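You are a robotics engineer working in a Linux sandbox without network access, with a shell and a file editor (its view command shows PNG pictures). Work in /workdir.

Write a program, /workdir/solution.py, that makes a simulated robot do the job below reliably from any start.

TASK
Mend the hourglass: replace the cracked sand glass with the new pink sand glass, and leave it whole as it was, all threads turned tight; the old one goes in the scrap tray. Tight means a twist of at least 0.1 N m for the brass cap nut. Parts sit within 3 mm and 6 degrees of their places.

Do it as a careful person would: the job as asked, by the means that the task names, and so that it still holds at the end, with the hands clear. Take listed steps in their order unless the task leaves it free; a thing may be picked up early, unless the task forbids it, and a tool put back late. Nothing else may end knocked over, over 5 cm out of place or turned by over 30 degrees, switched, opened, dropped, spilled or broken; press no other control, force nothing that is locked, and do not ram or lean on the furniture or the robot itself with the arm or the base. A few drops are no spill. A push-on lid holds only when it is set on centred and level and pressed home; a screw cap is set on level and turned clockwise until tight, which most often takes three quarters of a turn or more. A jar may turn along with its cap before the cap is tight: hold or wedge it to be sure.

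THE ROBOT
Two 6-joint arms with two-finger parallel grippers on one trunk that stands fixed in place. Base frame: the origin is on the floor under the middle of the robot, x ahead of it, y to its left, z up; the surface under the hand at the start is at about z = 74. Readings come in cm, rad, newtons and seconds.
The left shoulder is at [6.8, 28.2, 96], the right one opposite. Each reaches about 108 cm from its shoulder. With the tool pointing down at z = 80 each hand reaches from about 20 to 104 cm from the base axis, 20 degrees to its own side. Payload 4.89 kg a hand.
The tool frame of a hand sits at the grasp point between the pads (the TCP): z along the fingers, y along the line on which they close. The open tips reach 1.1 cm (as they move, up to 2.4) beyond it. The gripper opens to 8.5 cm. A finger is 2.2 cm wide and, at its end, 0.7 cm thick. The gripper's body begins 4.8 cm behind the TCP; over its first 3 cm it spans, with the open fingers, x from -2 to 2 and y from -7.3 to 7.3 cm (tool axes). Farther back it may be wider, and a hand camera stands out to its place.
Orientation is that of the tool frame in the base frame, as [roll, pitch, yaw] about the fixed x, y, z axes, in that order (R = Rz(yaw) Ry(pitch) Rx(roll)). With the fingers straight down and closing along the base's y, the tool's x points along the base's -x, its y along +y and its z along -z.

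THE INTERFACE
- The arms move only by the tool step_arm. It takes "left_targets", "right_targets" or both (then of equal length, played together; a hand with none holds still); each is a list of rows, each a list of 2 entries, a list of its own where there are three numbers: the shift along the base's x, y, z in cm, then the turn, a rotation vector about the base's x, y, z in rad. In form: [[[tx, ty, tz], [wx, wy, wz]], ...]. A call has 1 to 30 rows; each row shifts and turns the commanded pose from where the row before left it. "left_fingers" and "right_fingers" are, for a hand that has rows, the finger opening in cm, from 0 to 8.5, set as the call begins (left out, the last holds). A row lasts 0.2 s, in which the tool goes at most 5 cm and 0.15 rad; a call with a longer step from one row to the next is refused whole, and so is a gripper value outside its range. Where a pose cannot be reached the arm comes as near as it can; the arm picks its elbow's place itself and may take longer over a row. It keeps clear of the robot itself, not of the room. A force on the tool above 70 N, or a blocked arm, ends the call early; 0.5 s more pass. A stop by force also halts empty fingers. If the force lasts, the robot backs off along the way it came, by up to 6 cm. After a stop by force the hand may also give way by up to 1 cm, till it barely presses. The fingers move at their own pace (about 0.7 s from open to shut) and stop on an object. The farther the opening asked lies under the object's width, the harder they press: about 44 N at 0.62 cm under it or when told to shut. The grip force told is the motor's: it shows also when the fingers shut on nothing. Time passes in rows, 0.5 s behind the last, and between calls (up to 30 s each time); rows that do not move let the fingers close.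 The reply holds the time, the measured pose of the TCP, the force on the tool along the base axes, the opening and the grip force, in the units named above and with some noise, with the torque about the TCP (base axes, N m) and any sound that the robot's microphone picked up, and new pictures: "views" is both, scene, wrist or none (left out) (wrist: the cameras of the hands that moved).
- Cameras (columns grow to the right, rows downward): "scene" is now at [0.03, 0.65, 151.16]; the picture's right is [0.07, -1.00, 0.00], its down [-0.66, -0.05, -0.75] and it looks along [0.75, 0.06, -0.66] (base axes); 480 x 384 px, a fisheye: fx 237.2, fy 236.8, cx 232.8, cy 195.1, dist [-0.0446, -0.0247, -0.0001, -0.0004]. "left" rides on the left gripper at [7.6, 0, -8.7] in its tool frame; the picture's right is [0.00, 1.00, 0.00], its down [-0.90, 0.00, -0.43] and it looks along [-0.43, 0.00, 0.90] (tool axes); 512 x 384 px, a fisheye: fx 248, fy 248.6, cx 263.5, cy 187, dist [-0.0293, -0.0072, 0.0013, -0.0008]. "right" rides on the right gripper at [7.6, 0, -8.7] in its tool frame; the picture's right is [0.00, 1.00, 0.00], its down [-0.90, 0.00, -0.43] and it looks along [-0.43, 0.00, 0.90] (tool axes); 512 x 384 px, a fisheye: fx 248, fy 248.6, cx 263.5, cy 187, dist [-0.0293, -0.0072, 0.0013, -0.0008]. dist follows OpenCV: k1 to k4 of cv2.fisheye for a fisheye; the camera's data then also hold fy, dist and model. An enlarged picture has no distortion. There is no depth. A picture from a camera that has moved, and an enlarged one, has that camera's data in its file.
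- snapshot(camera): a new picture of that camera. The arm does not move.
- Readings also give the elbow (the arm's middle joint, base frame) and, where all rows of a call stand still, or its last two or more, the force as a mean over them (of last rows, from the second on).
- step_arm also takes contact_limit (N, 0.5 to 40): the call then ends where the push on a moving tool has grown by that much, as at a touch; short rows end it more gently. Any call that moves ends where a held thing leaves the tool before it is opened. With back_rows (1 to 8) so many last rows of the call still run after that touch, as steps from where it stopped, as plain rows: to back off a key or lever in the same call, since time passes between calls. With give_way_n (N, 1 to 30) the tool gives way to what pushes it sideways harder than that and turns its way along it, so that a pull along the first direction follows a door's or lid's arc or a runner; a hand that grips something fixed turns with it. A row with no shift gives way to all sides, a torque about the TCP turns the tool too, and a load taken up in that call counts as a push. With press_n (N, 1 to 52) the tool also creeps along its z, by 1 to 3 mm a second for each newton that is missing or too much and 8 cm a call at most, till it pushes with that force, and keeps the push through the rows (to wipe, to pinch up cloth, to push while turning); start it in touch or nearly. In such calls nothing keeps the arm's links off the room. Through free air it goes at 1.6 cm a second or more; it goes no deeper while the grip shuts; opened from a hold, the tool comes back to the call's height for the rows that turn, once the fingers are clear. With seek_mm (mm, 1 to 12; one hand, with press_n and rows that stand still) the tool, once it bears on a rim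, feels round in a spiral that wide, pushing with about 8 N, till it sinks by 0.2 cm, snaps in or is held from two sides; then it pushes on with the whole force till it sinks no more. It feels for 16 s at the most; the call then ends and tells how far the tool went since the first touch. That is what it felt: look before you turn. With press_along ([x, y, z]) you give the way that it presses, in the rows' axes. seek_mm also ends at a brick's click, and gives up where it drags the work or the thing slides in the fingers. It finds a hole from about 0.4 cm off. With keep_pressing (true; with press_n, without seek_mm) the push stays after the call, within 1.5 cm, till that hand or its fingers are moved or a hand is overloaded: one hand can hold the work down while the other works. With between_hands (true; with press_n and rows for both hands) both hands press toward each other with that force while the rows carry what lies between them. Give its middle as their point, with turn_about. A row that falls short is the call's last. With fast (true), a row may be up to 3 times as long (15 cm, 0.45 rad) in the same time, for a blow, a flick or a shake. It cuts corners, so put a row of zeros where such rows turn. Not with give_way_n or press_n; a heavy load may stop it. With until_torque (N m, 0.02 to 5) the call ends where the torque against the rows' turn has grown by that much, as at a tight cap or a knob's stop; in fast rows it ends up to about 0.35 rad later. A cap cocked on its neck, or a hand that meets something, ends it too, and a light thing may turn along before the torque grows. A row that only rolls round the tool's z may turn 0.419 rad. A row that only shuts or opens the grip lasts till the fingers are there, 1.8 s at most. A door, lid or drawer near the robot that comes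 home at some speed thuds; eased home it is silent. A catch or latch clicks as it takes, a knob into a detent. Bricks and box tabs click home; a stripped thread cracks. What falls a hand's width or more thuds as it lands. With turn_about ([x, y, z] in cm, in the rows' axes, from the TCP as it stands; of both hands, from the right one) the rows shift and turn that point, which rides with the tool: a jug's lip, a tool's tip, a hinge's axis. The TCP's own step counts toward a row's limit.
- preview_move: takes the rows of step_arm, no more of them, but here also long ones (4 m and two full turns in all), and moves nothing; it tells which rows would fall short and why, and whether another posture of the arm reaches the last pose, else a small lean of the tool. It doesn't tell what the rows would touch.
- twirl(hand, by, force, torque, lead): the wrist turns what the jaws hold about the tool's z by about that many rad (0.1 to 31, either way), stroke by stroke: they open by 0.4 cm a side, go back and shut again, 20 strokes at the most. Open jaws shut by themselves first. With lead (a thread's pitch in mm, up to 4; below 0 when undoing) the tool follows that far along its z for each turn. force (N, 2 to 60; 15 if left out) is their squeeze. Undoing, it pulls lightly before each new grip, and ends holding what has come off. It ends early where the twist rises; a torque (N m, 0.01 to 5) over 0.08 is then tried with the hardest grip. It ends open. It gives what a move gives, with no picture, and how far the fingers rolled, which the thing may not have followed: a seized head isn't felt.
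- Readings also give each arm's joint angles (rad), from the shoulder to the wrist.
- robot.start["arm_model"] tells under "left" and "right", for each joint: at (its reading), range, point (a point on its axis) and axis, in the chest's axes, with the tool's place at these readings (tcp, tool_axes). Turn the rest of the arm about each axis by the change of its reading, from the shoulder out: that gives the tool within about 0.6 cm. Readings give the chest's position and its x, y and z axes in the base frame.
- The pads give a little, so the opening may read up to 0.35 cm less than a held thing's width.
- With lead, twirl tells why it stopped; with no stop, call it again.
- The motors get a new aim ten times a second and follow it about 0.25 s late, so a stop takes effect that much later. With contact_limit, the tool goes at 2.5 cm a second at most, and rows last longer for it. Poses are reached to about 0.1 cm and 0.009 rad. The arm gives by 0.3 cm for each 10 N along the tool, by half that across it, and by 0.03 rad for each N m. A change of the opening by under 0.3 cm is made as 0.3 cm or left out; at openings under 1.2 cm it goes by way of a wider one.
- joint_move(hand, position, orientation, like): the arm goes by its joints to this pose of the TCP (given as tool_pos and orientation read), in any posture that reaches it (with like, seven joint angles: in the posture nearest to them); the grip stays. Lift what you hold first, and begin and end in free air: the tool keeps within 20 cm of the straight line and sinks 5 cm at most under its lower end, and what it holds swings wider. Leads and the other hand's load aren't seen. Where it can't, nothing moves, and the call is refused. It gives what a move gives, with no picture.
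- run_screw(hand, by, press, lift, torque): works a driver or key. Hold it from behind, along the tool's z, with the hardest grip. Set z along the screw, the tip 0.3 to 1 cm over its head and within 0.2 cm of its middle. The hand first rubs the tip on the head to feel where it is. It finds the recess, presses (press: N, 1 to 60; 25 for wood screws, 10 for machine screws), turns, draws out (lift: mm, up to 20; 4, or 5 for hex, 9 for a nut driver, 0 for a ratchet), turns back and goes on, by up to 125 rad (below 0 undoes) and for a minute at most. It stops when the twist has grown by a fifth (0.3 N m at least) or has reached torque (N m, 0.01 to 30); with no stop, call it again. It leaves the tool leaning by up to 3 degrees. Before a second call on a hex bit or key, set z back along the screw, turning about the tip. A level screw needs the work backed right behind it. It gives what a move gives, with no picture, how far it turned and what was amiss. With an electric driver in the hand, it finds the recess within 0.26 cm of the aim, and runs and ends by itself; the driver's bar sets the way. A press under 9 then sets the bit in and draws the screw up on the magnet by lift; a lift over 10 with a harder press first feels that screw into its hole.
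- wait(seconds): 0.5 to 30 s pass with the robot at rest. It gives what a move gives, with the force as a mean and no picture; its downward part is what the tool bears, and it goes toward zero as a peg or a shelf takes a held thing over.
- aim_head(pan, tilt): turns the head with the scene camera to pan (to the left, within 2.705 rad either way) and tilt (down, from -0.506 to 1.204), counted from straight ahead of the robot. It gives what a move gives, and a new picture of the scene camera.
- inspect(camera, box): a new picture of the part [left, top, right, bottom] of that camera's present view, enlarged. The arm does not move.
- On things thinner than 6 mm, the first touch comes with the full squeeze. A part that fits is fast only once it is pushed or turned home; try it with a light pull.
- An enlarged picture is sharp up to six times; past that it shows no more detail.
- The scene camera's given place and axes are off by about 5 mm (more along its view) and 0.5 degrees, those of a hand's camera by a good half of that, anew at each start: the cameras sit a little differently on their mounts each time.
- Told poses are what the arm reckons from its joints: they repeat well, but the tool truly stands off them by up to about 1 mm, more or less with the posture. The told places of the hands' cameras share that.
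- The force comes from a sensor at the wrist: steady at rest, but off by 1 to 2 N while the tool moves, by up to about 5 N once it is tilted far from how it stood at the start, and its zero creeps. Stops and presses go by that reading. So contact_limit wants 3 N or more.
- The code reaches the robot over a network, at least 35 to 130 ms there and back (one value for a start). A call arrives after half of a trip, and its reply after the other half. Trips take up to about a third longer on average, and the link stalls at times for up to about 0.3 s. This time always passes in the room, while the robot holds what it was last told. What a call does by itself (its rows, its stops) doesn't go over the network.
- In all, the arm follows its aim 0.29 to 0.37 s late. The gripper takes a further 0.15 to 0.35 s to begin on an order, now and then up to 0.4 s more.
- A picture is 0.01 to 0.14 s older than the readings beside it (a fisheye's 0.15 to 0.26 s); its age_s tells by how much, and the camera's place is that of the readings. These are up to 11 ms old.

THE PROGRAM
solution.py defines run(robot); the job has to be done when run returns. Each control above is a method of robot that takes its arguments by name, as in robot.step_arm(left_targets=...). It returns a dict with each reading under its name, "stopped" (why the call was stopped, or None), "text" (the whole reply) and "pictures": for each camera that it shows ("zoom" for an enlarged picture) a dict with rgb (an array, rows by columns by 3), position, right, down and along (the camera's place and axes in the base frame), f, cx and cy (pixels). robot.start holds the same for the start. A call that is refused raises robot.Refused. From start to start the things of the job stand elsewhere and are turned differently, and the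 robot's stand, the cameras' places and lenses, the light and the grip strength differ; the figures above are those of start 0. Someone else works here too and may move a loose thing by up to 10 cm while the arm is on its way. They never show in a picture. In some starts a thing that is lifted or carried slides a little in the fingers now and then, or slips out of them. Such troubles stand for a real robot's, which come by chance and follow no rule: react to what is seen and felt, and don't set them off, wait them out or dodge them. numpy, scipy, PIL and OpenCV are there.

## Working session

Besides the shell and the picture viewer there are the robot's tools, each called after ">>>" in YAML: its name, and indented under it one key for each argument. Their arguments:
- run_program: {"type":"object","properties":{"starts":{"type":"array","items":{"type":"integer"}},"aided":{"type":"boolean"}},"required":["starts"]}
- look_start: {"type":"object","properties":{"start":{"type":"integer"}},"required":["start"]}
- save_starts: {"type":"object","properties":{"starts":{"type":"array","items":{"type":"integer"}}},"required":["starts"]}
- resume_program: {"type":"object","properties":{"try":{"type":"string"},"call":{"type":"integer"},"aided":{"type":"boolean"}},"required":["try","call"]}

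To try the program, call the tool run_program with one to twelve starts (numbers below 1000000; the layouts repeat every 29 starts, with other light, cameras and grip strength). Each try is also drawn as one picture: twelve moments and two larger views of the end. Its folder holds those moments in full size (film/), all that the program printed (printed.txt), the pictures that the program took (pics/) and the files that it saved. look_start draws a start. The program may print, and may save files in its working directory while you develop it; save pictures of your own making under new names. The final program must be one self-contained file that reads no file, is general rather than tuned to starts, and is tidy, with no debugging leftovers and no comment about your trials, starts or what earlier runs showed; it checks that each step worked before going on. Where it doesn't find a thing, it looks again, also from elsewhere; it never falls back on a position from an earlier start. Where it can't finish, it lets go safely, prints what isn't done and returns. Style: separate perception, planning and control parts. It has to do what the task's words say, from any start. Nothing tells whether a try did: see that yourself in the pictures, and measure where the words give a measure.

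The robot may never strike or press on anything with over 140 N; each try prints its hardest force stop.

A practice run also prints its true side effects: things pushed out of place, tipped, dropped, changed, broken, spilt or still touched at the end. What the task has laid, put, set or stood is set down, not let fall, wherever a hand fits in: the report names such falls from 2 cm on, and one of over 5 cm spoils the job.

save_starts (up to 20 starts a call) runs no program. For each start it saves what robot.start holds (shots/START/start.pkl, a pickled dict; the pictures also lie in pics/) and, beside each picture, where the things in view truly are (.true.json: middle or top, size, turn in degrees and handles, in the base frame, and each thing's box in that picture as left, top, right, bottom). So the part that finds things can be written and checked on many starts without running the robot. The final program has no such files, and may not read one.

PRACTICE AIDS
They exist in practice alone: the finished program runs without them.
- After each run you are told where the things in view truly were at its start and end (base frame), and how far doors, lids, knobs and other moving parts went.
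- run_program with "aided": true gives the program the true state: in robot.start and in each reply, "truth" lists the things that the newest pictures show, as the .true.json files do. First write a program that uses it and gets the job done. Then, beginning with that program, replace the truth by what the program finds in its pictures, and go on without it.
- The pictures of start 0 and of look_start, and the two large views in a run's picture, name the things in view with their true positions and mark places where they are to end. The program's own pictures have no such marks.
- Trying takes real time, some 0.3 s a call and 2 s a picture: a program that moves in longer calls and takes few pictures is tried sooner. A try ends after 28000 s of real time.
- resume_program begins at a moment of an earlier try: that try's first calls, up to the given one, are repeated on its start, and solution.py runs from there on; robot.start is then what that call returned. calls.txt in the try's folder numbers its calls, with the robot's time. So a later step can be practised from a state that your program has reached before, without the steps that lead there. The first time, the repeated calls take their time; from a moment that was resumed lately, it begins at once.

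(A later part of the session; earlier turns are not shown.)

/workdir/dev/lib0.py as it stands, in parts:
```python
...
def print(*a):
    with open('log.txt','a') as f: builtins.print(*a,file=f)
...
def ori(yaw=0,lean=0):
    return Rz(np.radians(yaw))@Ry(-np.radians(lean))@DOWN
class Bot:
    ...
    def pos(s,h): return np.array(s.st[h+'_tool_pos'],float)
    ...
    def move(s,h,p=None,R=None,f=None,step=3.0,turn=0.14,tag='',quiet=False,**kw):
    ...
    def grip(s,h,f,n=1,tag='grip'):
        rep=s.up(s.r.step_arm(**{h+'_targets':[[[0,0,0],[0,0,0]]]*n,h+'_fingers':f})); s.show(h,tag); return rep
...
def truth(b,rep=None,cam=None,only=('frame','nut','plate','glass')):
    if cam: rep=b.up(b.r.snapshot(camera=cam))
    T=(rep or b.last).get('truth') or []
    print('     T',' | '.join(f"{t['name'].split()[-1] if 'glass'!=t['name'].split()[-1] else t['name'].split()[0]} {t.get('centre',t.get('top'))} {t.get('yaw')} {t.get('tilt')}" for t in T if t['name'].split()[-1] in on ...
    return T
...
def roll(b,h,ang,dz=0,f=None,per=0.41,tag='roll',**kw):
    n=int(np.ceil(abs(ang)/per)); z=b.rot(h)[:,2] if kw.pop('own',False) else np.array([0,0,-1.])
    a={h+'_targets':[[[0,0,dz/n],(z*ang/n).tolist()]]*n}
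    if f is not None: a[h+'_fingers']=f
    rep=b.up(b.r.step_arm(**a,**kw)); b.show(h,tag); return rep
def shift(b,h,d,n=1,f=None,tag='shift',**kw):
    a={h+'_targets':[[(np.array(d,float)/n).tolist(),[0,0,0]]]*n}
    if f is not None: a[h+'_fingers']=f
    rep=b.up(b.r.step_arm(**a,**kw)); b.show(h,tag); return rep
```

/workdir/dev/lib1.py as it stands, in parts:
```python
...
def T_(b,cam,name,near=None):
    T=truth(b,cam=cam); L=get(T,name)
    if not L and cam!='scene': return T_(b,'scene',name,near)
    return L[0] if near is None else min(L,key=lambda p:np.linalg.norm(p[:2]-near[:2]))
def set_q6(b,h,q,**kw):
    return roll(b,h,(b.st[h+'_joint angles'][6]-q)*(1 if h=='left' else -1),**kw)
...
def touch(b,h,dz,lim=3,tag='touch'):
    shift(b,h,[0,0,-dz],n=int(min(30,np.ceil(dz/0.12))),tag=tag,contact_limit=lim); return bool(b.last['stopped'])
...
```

```bash
cd /workdir; D=$(ls -d runs/* | tail -1); cat $D/printed.txt; grep -vE "w=3\.|^       \[[-0-9]|grip t" $D/log.txt | sed 's/tilt=\[[^]]*\]//; s/ t=[0-9.]*//' | cut -c1-140 | head -75
```

```text
     T frame [67.0, 7.3, 82.5] -91.0 0 | pink [67.0, 7.2, 82.3] -136.0 0 | plate [67.0, 7.2, 90.0] -91.0 0 | nut [63.2, 25.0, 75.0] -163.0 0
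[8] roll p=[64.57, 3.28, 95.45]  yaw=-0.735 F=[0.4, 0.0, -0.9] Mz=-0.01 w=2.07 g=14.1 
[9]  p=[64.56, 3.28, 94.26]  yaw=-0.735 F=[0.5, -0.1, -0.4] Mz=0.01 w=2.07 g=14.4 
     T frame [67.0, 7.3, 82.5] -91.0 0 | nut [63.4, 31.0, 75.0] 164.0 0 | nut [64.6, 3.3, 92.6] -11.0 1
[11] touch p=[64.53, 3.23, 93.45]  yaw=-0.735 F=[-0.4, -0.2, 0.2] Mz=0.01 w=2.07 g=14.3 STOP stopped in row 8 (left hand): the force on the 
     T frame [67.0, 7.2, 82.5] -91.0 0 | nut [64.6, 3.2, 91.8] -12.0 0
[13] shift p=[64.53, 3.23, 93.45]  yaw=-0.735 F=[-0.4, -0.2, 0.0] Mz=0.01 w=2.07 g=15.2 
[14] roll p=[64.51, 3.21, 93.36]  yaw=-0.051 F=[-2.1, -2.3, 3.4] Mz=0.01 w=2.07 g=14.7 
     T frame [67.0, 7.2, 82.5] -91.0 0 | nut [63.2, 25.0, 75.0] -163.0 0 | nut [63.4, 31.0, 75.0] 164.0 0 | nut [64.6, 3.2, 91.7] 27.0 0
[19] roll p=[64.51, 3.2, 93.17]  yaw=-0.047 F=[-3.6, -0.5, 2.5] Mz=0.01 w=2.04 g=11.4 
     T frame [67.0, 7.2, 82.5] -91.0 0 | nut [63.4, 31.0, 75.0] 164.0 0 | nut [64.6, 3.2, 91.6] 68.0 0
[24] roll p=[64.52, 3.23, 93.01]  yaw=-0.047 F=[-2.6, -0.7, 0.9] Mz=-0.01 w=2.04 g=13.2 
[28] roll p=[64.53, 3.22, 92.88]  yaw=-0.054 F=[0.0, -3.0, -0.1] Mz=0.01 w=2.07 g=13.8 
[32] roll p=[64.49, 3.17, 92.73]  yaw=-0.052 F=[-1.5, -2.2, 0.8] Mz=0.01 w=2.01 g=13.5 
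[36] roll p=[64.56, 3.25, 92.59]  yaw=-0.056 F=[-2.0, -2.7, 0.1] Mz=0.0 w=2.04 g=14.4 
[40] roll p=[64.6, 3.23, 92.56]  yaw=-3.038 F=[0.1, -0.8, 0.6] Mz=-0.03 w=2.01 g=12.1 STOP stopped in row 7 (left hand): the torque grew by 
     T frame [66.9, 7.2, 82.5] -91.0 0 | nut [63.2, 25.0, 75.0] -163.0 0 | nut [63.4, 31.0, 75.0] 164.0 0 | nut [64.5, 3.2, 91.3] 111.0 0
None
[45] creep p=[64.58, 3.17, 92.6]  yaw=-1.559 F=[-2.1, -2.1, 0.3] Mz=0.01 w=2.04 g=38.0 
[46] creep p=[64.58, 3.2, 92.61]  yaw=-1.592 F=[-1.9, -2.2, 0.1] Mz=0.01 w=2.04 g=37.8 
[47] creep p=[64.55, 3.17, 92.59]  yaw=-1.62 F=[-0.9, -1.2, -0.3] Mz=0.0 w=2.04 g=37.5 
[48] creep p=[64.6, 3.2, 92.62]  yaw=-1.65 F=[-1.9, -2.1, 0.1] Mz=0.0 w=2.04 g=37.7 
[49] creep p=[64.57, 3.16, 92.6]  yaw=-1.682 F=[-1.0, -1.1, -0.4] Mz=0.02 w=2.04 g=37.7 
[50] creep p=[64.55, 3.19, 92.6]  yaw=-1.707 F=[-2.1, -1.3, -0.1] Mz=0.02 w=2.04 g=37.5 
[51] creep p=[64.57, 3.2, 92.62]  yaw=-1.742 F=[-2.2, -1.6, -0.4] Mz=0.03 w=2.04 g=38.0 
[52] creep p=[64.57, 3.17, 92.6]  yaw=-1.77 F=[-2.4, -2.3, -0.2] Mz=0.04 w=2.04 g=38.4 
[53] creep p=[64.51, 3.21, 92.59]  yaw=-1.799 F=[-0.9, -2.3, -0.4] Mz=0.01 w=2.04 g=37.8 
[54] creep p=[64.55, 3.2, 92.6]  yaw=-1.826 F=[-2.2, -1.2, -0.2] Mz=0.03 w=2.04 g=37.8 
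[55] creep p=[64.53, 3.23, 92.61]  yaw=-1.864 F=[-2.2, -1.8, 0.1] Mz=0.01 w=2.04 g=37.7 
[56] creep p=[64.53, 3.21, 92.6]  yaw=-1.888 F=[-2.2, -2.3, 0.5] Mz=0.02 w=2.04 g=38.1 
[57] creep p=[64.53, 3.19, 92.59]  yaw=-1.916 F=[-2.4, -0.8, -0.3] Mz=0.01 w=2.04 g=38.2 
[58] creep p=[64.54, 3.18, 92.6]  yaw=-1.946 F=[-1.9, -1.5, -0.2] Mz=0.03 w=2.04 g=38.3 
     T frame [67.0, 7.2, 82.5] -91.0 0 | nut [64.6, 3.2, 91.3] 87.0 0
     T frame [66.9, 7.2, 82.5] -91.0 0 | pink [66.9, 7.1, 82.3] -136.0 0 | plate [67.0, 7.1, 90.0] -91.0 0 | nut [63.2, 25.0, 75.0] -163.0 0
[70] roll p=[71.86, 7.24, 95.44]  yaw=-0.646 F=[-0.4, 0.1, -0.9] Mz=-0.01 w=2.01 g=14.4 
[71]  p=[71.79, 7.16, 94.24]  yaw=-0.648 F=[0.2, -0.3, -0.3] Mz=0.0 w=2.01 g=14.3 
     T frame [66.9, 7.2, 82.5] -91.0 0 | nut [71.8, 7.2, 92.6] -20.0 0 | nut [63.4, 31.0, 75.0] 164.0 0 | nut [64.5, 3.1, 91.2] 86.0 0
[73] touch p=[71.74, 7.06, 93.43]  yaw=-0.648 F=[-0.6, -2.3, -0.5] Mz=0.01 w=2.04 g=14.6 STOP stopped in row 9 (left hand): the force on the
     T frame [67.0, 7.2, 82.5] -91.0 0 | nut [71.7, 7.1, 91.8] -19.0 0 | nut [64.6, 3.1, 91.3] 87.0 0
[75] shift p=[71.78, 7.09, 93.43]  yaw=-0.648 F=[-0.2, -0.8, 1.9] Mz=0.0 w=2.04 g=14.5 
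[76] roll p=[71.8, 7.11, 93.34]  yaw=0.038 F=[-0.1, -0.5, 3.1] Mz=0.0 w=2.04 g=14.2 
     T frame [67.1, 7.2, 82.5] -90.0 0 | nut [71.8, 7.1, 91.7] 20.0 0 | nut [63.4, 31.0, 75.0] 164.0 0 | nut [64.7, 3.1, 91.2] 87.0 0
[81] roll p=[71.77, 7.11, 93.14]  yaw=0.037 F=[-0.1, -0.4, 0.6] Mz=0.01 w=2.07 g=14.0 
     T frame [67.1, 7.2, 82.5] -90.0 0 | nut [71.8, 7.1, 91.6] 59.0 0 | nut [63.4, 31.0, 75.0] 164.0 0 | nut [64.7, 3.1, 91.2] 87.0 0
[86] roll p=[71.77, 7.11, 92.96]  yaw=0.035 F=[0.3, 0.0, -0.3] Mz=0.01 w=2.07 g=14.2 
[90] roll p=[71.79, 7.12, 92.87]  yaw=0.031 F=[0.4, -0.1, 2.5] Mz=-0.01 w=2.07 g=14.0 
[94] roll p=[71.8, 7.15, 92.68]  yaw=0.037 F=[0.4, -0.2, -0.3] Mz=0.0 w=2.07 g=15.2 
[98] roll p=[71.79, 7.14, 92.63]  yaw=0.033 F=[0.4, -0.5, 2.4] Mz=0.0 w=2.07 g=14.1 
[102] roll p=[71.79, 7.11, 92.54]  yaw=-1.218 F=[0.7, -0.8, 0.0] Mz=-0.02 w=2.01 g=11.5 STOP stopped in row 3 (left hand): the torque grew b
     T frame [67.1, 7.2, 82.5] -90.0 0 | nut [71.8, 7.1, 91.3] -176.0 0 | nut [63.4, 31.0, 75.0] 164.0 0 | nut [64.7, 3.1, 91.2] 87.0 0
None
[107] creep p=[71.78, 7.11, 92.55]  yaw=-1.476 F=[0.0, 0.0, 0.1] Mz=0.01 w=2.07 g=37.9 
[108] creep p=[71.78, 7.11, 92.55]  yaw=-1.511 F=[-0.1, -0.4, -0.1] Mz=0.0 w=2.07 g=38.0 
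[109] creep p=[71.78, 7.11, 92.55]  yaw=-1.538 F=[0.1, -0.2, -0.2] Mz=0.01 w=2.07 g=37.9 
[110] creep p=[71.78, 7.11, 92.55]  yaw=-1.571 F=[0.2, -0.1, -0.4] Mz=0.01 w=2.07 g=38.2 
[111] creep p=[71.78, 7.11, 92.54]  yaw=-1.595 F=[0.0, 0.1, -0.4] Mz=0.01 w=2.07 g=37.8 
[112] creep p=[71.78, 7.11, 92.54]  yaw=-1.625 F=[0.0, -0.2, -0.5] Mz=0.01 w=2.07 g=38.1 
[113] creep p=[71.78, 7.11, 92.54]  yaw=-1.662 F=[0.1, -0.2, -0.3] Mz=0.01 w=2.07 g=37.7 
[114] creep p=[71.78, 7.11, 92.54]  yaw=-1.686 F=[-0.1, 0.0, -0.2] Mz=0.01 w=2.07 g=37.7 
[115] creep p=[71.77, 7.11, 92.54]  yaw=-1.716 F=[-0.1, -0.3, -0.2] Mz=0.01 w=2.07 g=37.7 
[116] creep p=[71.77, 7.11, 92.54]  yaw=-1.751 F=[0.1, -0.3, -0.2] Mz=0.02 w=2.07 g=37.7 
[117] creep p=[71.77, 7.11, 92.54]  yaw=-1.777 F=[0.0, -0.4, -0.2] Mz=0.01 w=2.07 g=37.6 
[118] creep p=[71.77, 7.11, 92.54]  yaw=-1.81 F=[-0.2, -0.1, -0.2] Mz=0.0 w=2.07 g=37.3 
[119] creep p=[71.77, 7.11, 92.54]  yaw=-1.838 F=[0.1, 0.1, -0.3] Mz=-0.01 w=2.07 g=37.9 
[120] creep p=[71.77, 7.11, 92.54]  yaw=-1.866 F=[0.0, 0.1, -0.4] Mz=0.0 w=2.07 g=38.2 
     T frame [67.1, 7.2, 82.5] -90.0 0 | nut [71.8, 7.1, 91.3] 160.0 0 | nut [64.7, 3.1, 91.2] 87.0 0
     T frame [67.1, 7.2, 82.5] -90.0 0 | pink [67.1, 7.1, 82.3] -134.0 0 | plate [67.1, 7.2, 90.0] -91.0 0 | nut [63.4, 31.0, 75.0] 164.0 0 
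[132] roll p=[65.02, 11.46, 95.53]  yaw=-0.621 F=[0.1, 0.2, -1.1] Mz=0.0 w=2.01 g=14.2 
[133]  p=[65.04, 11.35, 94.21]  yaw=-0.623 F=[0.1, -0.2, -0.5] Mz=-0.01 w=2.01 g=14.3 
     T frame [67.1, 7.2, 82.5] -90.0 0 | nut [71.8, 7.1, 91.3] 160.0 0 | nut [65.1, 11.3, 92.7] -51.0 0 | nut [64.7, 3.1, 91.2] 87.0 0
[135] touch p=[65.02, 11.37, 93.57]  yaw=-0.623 F=[0.1, -0.2, 0.2] Mz=-0.01 w=2.01 g=14.7 STOP stopped in row 8 (left hand): the force on th
     T frame [67.1, 7.2, 82.5] -90.0 0 | nut [71.8, 7.1, 91.3] 160.0 0 | nut [65.1, 11.3, 92.0] -51.0 0 | nut [64.7, 3.1, 91.2] 87.0 0
[137] shift p=[65.02, 11.37, 93.57]  yaw=-0.623 F=[-0.1, 0.0, 2.3] Mz=-0.01 w=2.01 g=14.8 
[138] roll p=[64.97, 11.48, 93.38]  yaw=0.061 F=[-1.3, 2.6, 0.1] Mz=0.0 w=2.01 g=15.1 
     T frame [67.2, 7.4, 82.5] -92.0 0 | nut [71.9, 7.2, 91.3] 158.0 0 | nut [65.1, 11.5, 91.8] -12.0 0 | nut [64.8, 3.4, 91.3] 85.0 0
```

```bash
cd /workdir; D=runs/011_start4; grep -E "torque grew" $D/log.txt | grep -v "^\[" ; awk '/^\[13[89]\]/{p=1} p' $D/log.txt | grep -vE "w=3\.|^       \[[-0-9]|grip t" | sed 's/tilt=\[[^]]*\]//; s/ t=[0-9.]*//' | cut -c1-125 | head -48
```

```text
[138] roll p=[64.97, 11.48, 93.38]  yaw=0.061 F=[-1.3, 2.6, 0.1] Mz=0.0 w=2.01 g=15.1 
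     T frame [67.2, 7.4, 82.5] -92.0 0 | nut [71.9, 7.2, 91.3] 158.0 0 | nut [65.1, 11.5, 91.8] -12.0 0 | nut [64.8, 3.4, 91.
[143] roll p=[64.96, 11.46, 93.25]  yaw=0.061 F=[-0.5, 3.4, 1.6] Mz=0.01 w=2.04 g=10.9 
     T frame [67.2, 7.4, 82.5] -91.0 0 | nut [71.9, 7.3, 91.3] 159.0 0 | nut [64.9, 11.5, 91.7] 25.0 0 | nut [64.7, 3.4, 91.3
[148] roll p=[65.01, 11.52, 93.18]  yaw=0.07 F=[-0.9, 2.7, 0.8] Mz=0.0 w=2.04 g=12.8 
[152] roll p=[64.95, 11.52, 92.97]  yaw=0.066 F=[-0.3, 3.3, 1.2] Mz=-0.01 w=2.01 g=14.1 
[156] roll p=[65.02, 11.48, 92.92]  yaw=0.065 F=[-1.3, 4.1, 2.0] Mz=0.0 w=2.04 g=12.5 
[160] roll p=[65.03, 11.49, 92.82]  yaw=0.07 F=[0.7, 3.8, 2.0] Mz=-0.01 w=2.04 g=13.6 
[164] roll p=[64.9, 11.64, 92.79]  yaw=-2.786 F=[-1.1, 1.8, -1.0] Mz=-0.01 w=2.04 g=13.0 STOP stopped in row 7 (left hand): t
     T frame [67.4, 7.8, 82.6] -95.0 1 | nut [65.5, 11.9, 91.5] 88.0 1 | nut [64.8, 3.8, 91.3] 82.0 1
None
[169] creep p=[64.93, 11.6, 92.82]  yaw=-1.477 F=[-0.8, 0.1, -0.2] Mz=0.0 w=2.04 g=37.6 
[170] creep p=[64.88, 11.6, 92.83]  yaw=-1.538 F=[-2.3, -0.2, -0.1] Mz=0.02 w=2.04 g=37.9 
[171] creep p=[64.93, 11.63, 92.85]  yaw=-1.597 F=[-1.4, 2.2, -0.1] Mz=0.02 w=2.04 g=38.1 
[172] creep p=[64.93, 11.64, 92.86]  yaw=-1.656 F=[-2.7, 2.0, 0.4] Mz=0.03 w=2.04 g=37.6 
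[173] creep p=[64.92, 11.66, 92.84]  yaw=-1.721 F=[-2.0, 1.7, -0.3] Mz=0.02 w=2.04 g=37.8 
[174] creep p=[64.99, 11.63, 92.89]  yaw=-1.773 F=[-1.8, 3.2, 1.6] Mz=0.0 w=2.04 g=37.5 
[175] creep p=[65.01, 11.64, 92.9]  yaw=-1.836 F=[-1.5, 3.2, 2.0] Mz=0.01 w=2.04 g=38.1 
[176] creep p=[65.0, 11.68, 92.89]  yaw=-1.899 F=[-1.9, 4.0, 2.0] Mz=0.03 w=2.04 g=38.2 
[177] creep p=[64.99, 11.68, 92.9]  yaw=-1.958 F=[-1.5, 3.2, 1.7] Mz=0.03 w=2.01 g=37.9 
[178] creep p=[65.0, 11.69, 92.9]  yaw=-2.016 F=[-1.5, 3.3, 1.8] Mz=0.03 w=2.01 g=37.7 
[179] creep p=[64.98, 11.77, 92.89]  yaw=-2.077 F=[-1.7, 3.9, 1.8] Mz=0.04 w=2.01 g=38.2 
[180] creep p=[64.99, 11.75, 92.92]  yaw=-2.136 F=[-1.9, 3.8, 1.9] Mz=0.04 w=2.01 g=37.6 
[181] creep p=[65.04, 11.64, 92.98]  yaw=-2.197 F=[-2.1, 3.9, 2.6] Mz=0.03 w=2.01 g=37.6 
[182] creep p=[64.95, 11.74, 92.94]  yaw=-2.251 F=[-1.2, 5.0, 3.0] Mz=0.03 w=2.01 g=38.0 
[183] creep p=[64.97, 11.75, 92.95]  yaw=-2.313 F=[-1.8, 4.0, 1.7] Mz=0.03 w=2.01 g=37.7 
[184] creep p=[64.99, 11.72, 92.99]  yaw=-2.375 F=[-2.0, 4.6, 2.1] Mz=0.03 w=2.01 g=38.0 
[185] creep p=[65.01, 11.72, 93.03]  yaw=-2.438 F=[-2.2, 5.2, 3.9] Mz=0.02 w=2.01 g=37.3 
[186] creep p=[64.99, 11.76, 93.02]  yaw=-2.5 F=[-2.2, 5.4, 4.4] Mz=0.05 w=2.01 g=37.5 
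[187] creep p=[65.01, 11.75, 93.04]  yaw=-2.559 F=[-2.4, 5.4, 4.0] Mz=0.05 w=2.01 g=38.0 
[188] creep p=[65.01, 11.76, 93.05]  yaw=-2.616 F=[-2.3, 5.5, 3.9] Mz=0.04 w=2.01 g=38.1 
[189] creep p=[64.96, 11.79, 93.06]  yaw=-2.677 F=[-0.7, 5.7, 4.1] Mz=0.05 w=2.01 g=37.5 
[190] creep p=[64.98, 11.79, 93.08]  yaw=-2.736 F=[-2.2, 5.6, 4.2] Mz=0.05 w=2.01 g=37.8 
[191] creep p=[64.97, 11.81, 93.08]  yaw=-2.794 F=[-0.5, 5.4, 3.8] Mz=0.05 w=2.04 g=37.8 
[192] creep p=[64.98, 11.83, 93.1]  yaw=-2.855 F=[-2.2, 5.5, 4.1] Mz=0.05 w=2.04 g=37.8 
[193] creep p=[64.97, 11.85, 93.09]  yaw=-2.917 F=[-0.9, 5.9, 5.7] Mz=0.06 w=2.04 g=37.5 
     T frame [67.6, 8.0, 82.7] -96.0 2 | nut [65.7, 12.0, 91.6] -3.0 2 | nut [64.9, 3.9, 91.3] 82.0 2
```

```bash
cd /workdir; cat > dev/e8.py <<'E'
def run(robot):
    b=Bot(robot); h='left'; b.last=robot.start
    F=np.array([67.0,7.23]); yaw=np.radians(-1.2)
    studs=[F+4.7*np.array([np.cos(yaw+a),np.sin(yaw+a)]) for a in np.radians([0,120])]
    for k,(S,N) in enumerate(zip(studs,[[63.2,25,75],[63.2,19,75]])):
        b.move(h,[N[0],N[1],98],ori(0,0),f=3.2,quiet=True); b.move(h,[N[0],N[1],81],quiet=True); N=T_(b,h,'brass cap nut',np.array(N))
        b.move(h,[N[0],N[1],76.85],ori(0,0),step=1); b.grip(h,1.7)
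        b.move(h,[N[0],N[1],95.7],quiet=True); b.move(h,[S[0],S[1],95.7],ori(0,0),quiet=True); set_q6(b,h,2.8); b.move(h,[S[0],S[1],94.4],step=0.5)
        touch(b,h,1.5); z0=b.pos(h)[2]; truth(b,cam=h,only=('nut','frame'))
        shift(b,h,[0,0,-0.08])
        for i in range(6):
            roll(b,h,5.6,-0.089,until_torque=0.06); st=b.last['stopped']
            if st: break
            b.grip(h,3.2); roll(b,h,-5.6,z0-0.089*(i+1)-b.pos(h)[2]); b.grip(h,1.7)
        truth(b,cam=h,only=('nut','frame'))
        roll(b,h,5.6,-0.089,until_torque=0.06,per=0.2); print(b.last['text'].split('\n')[-1]); print(b.last['stopped'])
        truth(b,cam=h,only=('nut','frame'))
        b.grip(h,3.2); set_q6(b,h,2.5); b.grip(h,0)
        if k==0:
            for i in range(30):
                roll(b,h,0.04,tag='creep')
                if i%10==9: truth(b,cam=h,only=('nut','frame'))
        else:
            shift(b,h,[0,0,-0.4])
            for i in range(30):
                roll(b,h,0.04,tag='creep')
                if i%10==9: truth(b,cam=h,only=('nut','frame'))
        b.grip(h,3.2); b.move(h,b.pos(h)+[0,0,5],quiet=True); set_q6(b,h,0.3)
        F2=T_(b,h,'hourglass frame'); fy=np.radians([t['yaw'] for t in b.last['truth'] if t['name']=='hourglass frame'][0]+90)
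        studs[1][:]=F2[:2]+4.7*np.array([np.cos(fy+2.094),np.sin(fy+2.094)])
E
cat dev/lib0.py dev/lib1.py dev/e8.py > solution.py
```

```text
(no output)
```

>>> resume_program:
  try: "runs/010_start4"
  call: 271
  aided: true

```text
start 4: the program ran to its end; ended at 715 s after 152 calls; force stops 2, the hardest at 82 N; side effects: none; picture: runs/012_start4/film.png
truly, at the start (base frame, cm): hourglass frame middle [87.1, 6.9, 83.2], turned -91.0 degrees; pink sand glass middle [93.2, 19.8, 81.2], turned -91.0 degrees; hourglass end plate middle [87.1, 6.9, 90.7], turned -91.0 degrees; brass cap nut middle [91.8, 6.8, 91.9], turned -91.0 degrees; brass cap nut middle [84.8, 11.0, 91.9], turned -91.0 degrees; cracked sand glass middle [87.1, 6.9, 83.0], turned -91.0 degrees; scrap tray top [89.9, -13.1, 75.1], turned -91.0 degrees
truly, at the end (base frame, cm): hourglass frame middle [67.4, 9.6, 82.5], turned -122.0 degrees; pink sand glass middle [67.3, 9.5, 82.3], turned -167.0 degrees; hourglass end plate middle [67.4, 9.5, 90.0], turned -123.0 degrees; brass cap nut middle [71.3, 7.1, 91.2], turned -76.0 degrees; brass cap nut middle [63.4, 31.0, 75.0], turned 164.0 degrees; brass cap nut middle [63.2, 19.0, 75.0], turned -149.0 degrees; cracked sand glass middle [87.9, -13.1, 81.6], turned -131.0 degrees; scrap tray top [89.9, -13.1, 75.1], turned -91.0 degrees; blue work board middle [90.1, 6.9, 74.3], turned -91.0 degrees; scrap tray middle [89.9, -13.1, 76.2], turned -91.0 degrees
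```

```bash
cd /workdir; D=$(ls -d runs/* | tail -1); cat $D/printed.txt; grep -E "creep|STOP|  T |^[a-z]|^       \[" $D/log.txt | sed 's/tilt=\[[^]]*\]//; s/ t=[0-9.]*//; s/ w=.*g=[0-9.]*//' | cut -c1-200 | awk '/creep/{n++; if(n%2==0) next} {print}'
```

```text
     T frame [67.0, 7.3, 82.5] -91.0 0 | pink [67.0, 7.2, 82.4] -136.0 0 | plate [67.0, 7.3, 90.0] -91.0 0 | nut [63.2, 25.0, 75.0] -163.0 0 | nut [63.4, 31.0, 75.0] 164.0 0 | nut [63.2, 19.0, 75.0] -
[10] touch p=[71.76, 7.14, 93.62]  yaw=-0.653 F=[0.4, 0.2, 0.4] Mz=-0.01 STOP stopped in row 8 (left hand): the force on the tool changed by as much
     T frame [67.1, 7.2, 82.5] -91.0 0 | nut [71.8, 7.1, 91.8] -21.0 0 | nut [63.4, 31.0, 75.0] 164.0 0 | nut [63.2, 19.0, 75.0] -149.0 0
     T frame [67.1, 7.2, 82.5] -91.0 0 | nut [71.8, 7.1, 91.3] -145.0 0 | nut [63.4, 31.0, 75.0] 164.0 0 | nut [63.2, 19.0, 75.0] -149.0 0
[38] roll p=[71.74, 7.1, 92.95]  yaw=1.457 F=[-0.5, 0.0, -0.3] Mz=-0.06 STOP stopped in row 23 (left hand): the torque grew by the amount asked; th
stopped in row 23 (left hand): the torque grew by the amount asked; the commanded pose is now the measured one
stopped in row 23 (left hand): the torque grew by the amount asked; the commanded pose is now the measured one
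     T frame [67.1, 7.2, 82.5] -91.0 0 | nut [71.8, 7.1, 91.2] -24.0 0 | nut [63.4, 31.0, 75.0] 164.0 0 | nut [63.2, 19.0, 75.0] -149.0 0
[43] creep p=[71.74, 7.11, 92.96]  yaw=-0.988 F=[0.0, 0.0, -0.1] Mz=0.06 
[45] creep p=[71.74, 7.1, 92.96]  yaw=-1.065 F=[0.3, 0.2, 0.0] Mz=0.06 
[47] creep p=[71.74, 7.1, 92.96]  yaw=-1.148 F=[-0.1, -0.3, -0.1] Mz=0.13 
[49] creep p=[71.74, 7.1, 92.95]  yaw=-1.227 F=[-0.1, 0.0, -0.1] Mz=0.17 
[51] creep p=[71.74, 7.1, 92.94]  yaw=-1.307 F=[-0.1, -0.1, -0.3] Mz=0.22 
     T frame [67.1, 7.2, 82.5] -92.0 0 | nut [71.8, 7.1, 91.2] -43.0 0 | nut [63.4, 31.0, 75.0] 164.0 0 | nut [63.2, 19.0, 75.0] -149.0 0
[54] creep p=[71.74, 7.1, 92.92]  yaw=-1.386 F=[-0.2, -0.2, -0.1] Mz=0.21 
[56] creep p=[71.74, 7.09, 92.9]  yaw=-1.465 F=[0.4, 0.0, -0.1] Mz=0.2 
[58] creep p=[71.71, 7.03, 92.91]  yaw=-1.548 F=[-1.6, -1.0, -3.4] Mz=0.11 
[60] creep p=[71.72, 7.08, 92.92]  yaw=-1.625 F=[-2.5, -1.3, -0.8] Mz=0.14 
[62] creep p=[71.65, 7.07, 92.91]  yaw=-1.705 F=[-3.4, -0.7, -0.3] Mz=0.08 
     T frame [67.0, 8.1, 82.6] -103.0 1 | nut [71.7, 7.1, 91.2] -57.0 1 | nut [63.4, 31.0, 75.0] 164.0 0 | nut [63.2, 19.0, 75.0] -149.0 0
[65] creep p=[71.76, 7.08, 92.95]  yaw=-1.791 F=[-1.7, -0.3, -3.3] Mz=0.08 
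[67] creep p=[71.79, 7.08, 92.9]  yaw=-1.867 F=[-1.7, 0.2, -0.8] Mz=0.03 
[69] creep p=[71.7, 7.07, 92.93]  yaw=-1.946 F=[-0.8, -0.9, -1.3] Mz=0.1 
[71] creep p=[71.61, 7.07, 92.9]  yaw=-2.024 F=[-2.2, -0.4, -0.2] Mz=0.13 
[73] creep p=[71.63, 7.13, 92.92]  yaw=-2.108 F=[-3.3, 0.0, -0.4] Mz=0.09 
     T frame [67.5, 9.7, 82.6] -124.0 1 | nut [71.6, 7.1, 91.3] -78.0 1 | nut [63.4, 31.0, 75.0] 164.0 0 | nut [63.2, 19.0, 75.0] -149.0 0
     T frame [67.4, 9.5, 82.5] -121.0 0 | pink [67.4, 9.4, 82.3] -167.0 0 | plate [67.4, 9.4, 90.0] -122.0 0 | nut [71.4, 7.0, 91.2] -75.0 0 | nut [63.4, 31.0, 75.0] 164.0 0 | nut [63.2, 19.0, 75.0] -
     T frame [67.4, 9.5, 82.5] -121.0 0 | pink [67.4, 9.4, 82.3] -167.0 0 | plate [67.4, 9.4, 90.0] -122.0 0 | nut [71.4, 7.0, 91.2] -75.0 0 | nut [63.4, 31.0, 75.0] 164.0 0 | nut [63.2, 19.0, 75.0] -
[83]  p=[63.64, 18.88, 87.07]  yaw=3.131 F=[-0.6, 2.8, -0.8] Mz=0.03 STOP stopped in row 6 (left hand): the force on the tool passed its limit a
       ['stops so far: 2, the hardest at 82 N']
       ['stops so far: 2, the hardest at 82 N']
       ['stops so far: 2, the hardest at 82 N']
       ['stops so far: 2, the hardest at 82 N']
       ['stops so far: 2, the hardest at 82 N']
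     T frame [67.4, 9.5, 82.5] -122.0 0 | nut [71.4, 7.0, 91.2] -76.0 0 | nut [63.4, 31.0, 75.0] 164.0 0 | nut [63.2, 19.0, 75.0] -149.0 0
       ['stops so far: 2, the hardest at 82 N']
       ['stops so far: 2, the hardest at 82 N']
       ['stops so far: 2, the hardest at 82 N']
       ['stops so far: 2, the hardest at 82 N']
       ['stops so far: 2, the hardest at 82 N']
       ['stops so far: 2, the hardest at 82 N']
       ['stops so far: 2, the hardest at 82 N']
       ['stops so far: 2, the hardest at 82 N']
       ['stops so far: 2, the hardest at 82 N']
       ['stops so far: 2, the hardest at 82 N']
       ['stops so far: 2, the hardest at 82 N']
       ['stops so far: 2, the hardest at 82 N']
       ['stops so far: 2, the hardest at 82 N']
       ['stops so far: 2, the hardest at 82 N']
       ['stops so far: 2, the hardest at 82 N']
       ['stops so far: 2, the hardest at 82 N']
       ['stops so far: 2, the hardest at 82 N']
[108] roll p=[67.45, 14.24, 92.57]  yaw=1.408 F=[0.1, -0.8, 1.3] Mz=-0.02 STOP stopped in row 12 (left hand): the torque grew by the amount asked; th
       ['stops so far: 2, the hardest at 82 N']
     T frame [67.4, 9.5, 82.5] -122.0 0 | nut [71.4, 7.0, 91.2] -76.0 0 | nut [63.4, 31.0, 75.0] 164.0 0 | nut [63.2, 19.0, 75.0] -149.0 0
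       ['left hand out of reach, approached as far as the arm can: row 9 (row 9: joint 6 at its end (1 is at the shoulder); short by 0.1 cm and 0.192 rad)', 'stops so far: 2, the hardest at 82 N']
stops so far: 2, the hardest at 82 N
     T frame [67.4, 9.5, 82.5] -122.0 0 | nut [71.4, 7.0, 91.2] -76.0 0 | nut [63.4, 31.0, 75.0] 164.0 0 | nut [63.2, 19.0, 75.0] -149.0 0
       ['stops so far: 2, the hardest at 82 N']
       ['stops so far: 2, the hardest at 82 N']
       ['stops so far: 2, the hardest at 82 N']
       ['stops so far: 2, the hardest at 82 N']
[116] creep p=[67.44, 14.15, 92.57]  yaw=-0.908 F=[-1.8, 3.0, 8.0] Mz=0.06 
       ['stops so far: 2, the hardest at 82 N']
       ['stops so far: 2, the hardest at 82 N']
[118] creep p=[67.45, 14.13, 92.57]  yaw=-0.991 F=[-2.1, 2.6, 8.2] Mz=0.06 
       ['stops so far: 2, the hardest at 82 N']
       ['stops so far: 2, the hardest at 82 N']
[120] creep p=[67.44, 14.11, 92.57]  yaw=-1.072 F=[-1.9, 2.7, 8.1] Mz=0.03 
       ['stops so far: 2, the hardest at 82 N']
       ['stops so far: 2, the hardest at 82 N']
[122] creep p=[67.44, 14.11, 92.57]  yaw=-1.152 F=[-1.7, 0.2, 8.4] Mz=0.03 
       ['stops so far: 2, the hardest at 82 N']
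       ['stops so far: 2, the hardest at 82 N']
[124] creep p=[67.44, 14.08, 92.57]  yaw=-1.23 F=[-1.0, 0.4, 8.3] Mz=0.02 
       ['stops so far: 2, the hardest at 82 N']
       ['stops so far: 2, the hardest at 82 N']
     T frame [67.4, 9.5, 82.5] -121.0 0 | nut [71.4, 7.1, 91.2] -75.0 0 | nut [63.4, 31.0, 75.0] 164.0 0 | nut [63.2, 19.0, 75.0] -149.0 0
[127] creep p=[67.44, 14.06, 92.57]  yaw=-1.313 F=[-1.3, 0.2, 8.2] Mz=0.06 
       ['stops so far: 2, the hardest at 82 N']
       ['stops so far: 2, the hardest at 82 N']
[129] creep p=[67.45, 14.04, 92.56]  yaw=-1.391 F=[-1.4, 0.1, 8.3] Mz=0.09 
       ['stops so far: 2, the hardest at 82 N']
       ['stops so far: 2, the hardest at 82 N']
[131] creep p=[67.44, 14.02, 92.56]  yaw=-1.468 F=[-1.7, 0.7, 8.1] Mz=0.08 
       ['stops so far: 2, the hardest at 82 N']
       ['stops so far: 2, the hardest at 82 N']
[133] creep p=[67.42, 14.02, 92.56]  yaw=-1.55 F=[-1.4, -0.6, 7.7] Mz=0.08 
       ['stops so far: 2, the hardest at 82 N']
       ['stops so far: 2, the hardest at 82 N']
[135] creep p=[67.41, 14.02, 92.55]  yaw=-1.628 F=[-0.9, -2.4, 7.8] Mz=0.07 
       ['stops so far: 2, the hardest at 82 N']
       ['stops so far: 2, the hardest at 82 N']
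     T frame [67.4, 9.5, 82.5] -121.0 0 | nut [71.4, 7.1, 91.2] -75.0 0 | nut [63.4, 31.0, 75.0] 164.0 0 | nut [63.2, 19.0, 75.0] -149.0 0
[138] creep p=[67.41, 14.02, 92.56]  yaw=-1.712 F=[-1.1, -2.2, 7.9] Mz=0.04 
       ['stops so far: 2, the hardest at 82 N']
       ['stops so far: 2, the hardest at 82 N']
[140] creep p=[67.4, 14.02, 92.57]  yaw=-1.792 F=[-0.9, -2.0, 8.0] Mz=0.06 
       ['stops so far: 2, the hardest at 82 N']
       ['stops so far: 2, the hardest at 82 N']
[142] creep p=[67.39, 14.03, 92.56]  yaw=-1.869 F=[-1.7, 0.3, 7.8] Mz=0.07 
       ['stops so far: 2, the hardest at 82 N']
       ['stops so far: 2, the hardest at 82 N']
[144] creep p=[67.39, 14.03, 92.56]  yaw=-1.951 F=[-2.1, 0.5, 7.8] Mz=0.08 
       ['stops so far: 2, the hardest at 82 N']
       ['stops so far: 2, the hardest at 82 N']
[146] creep p=[67.4, 14.05, 92.56]  yaw=-2.031 F=[-1.7, 0.5, 8.1] Mz=0.09 
       ['stops so far: 2, the hardest at 82 N']
       ['stops so far: 2, the hardest at 82 N']
     T frame [67.4, 9.6, 82.5] -122.0 0 | nut [71.3, 7.1, 91.2] -76.0 0 | nut [63.4, 31.0, 75.0] 164.0 0 | nut [63.2, 19.0, 75.0] -149.0 0
       ['stops so far: 2, the hardest at 82 N']
       ['stops so far: 2, the hardest at 82 N']
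     T frame [67.4, 9.6, 82.5] -122.0 0 | pink [67.3, 9.5, 82.3] -167.0 0 | plate [67.4, 9.5, 90.0] -123.0 0 | nut [71.3, 7.1, 91.2] -76.0 0 | nut [63.4, 31.0, 75.0] 164.0 0 | nut [63.2, 19.0, 75.0] -
```

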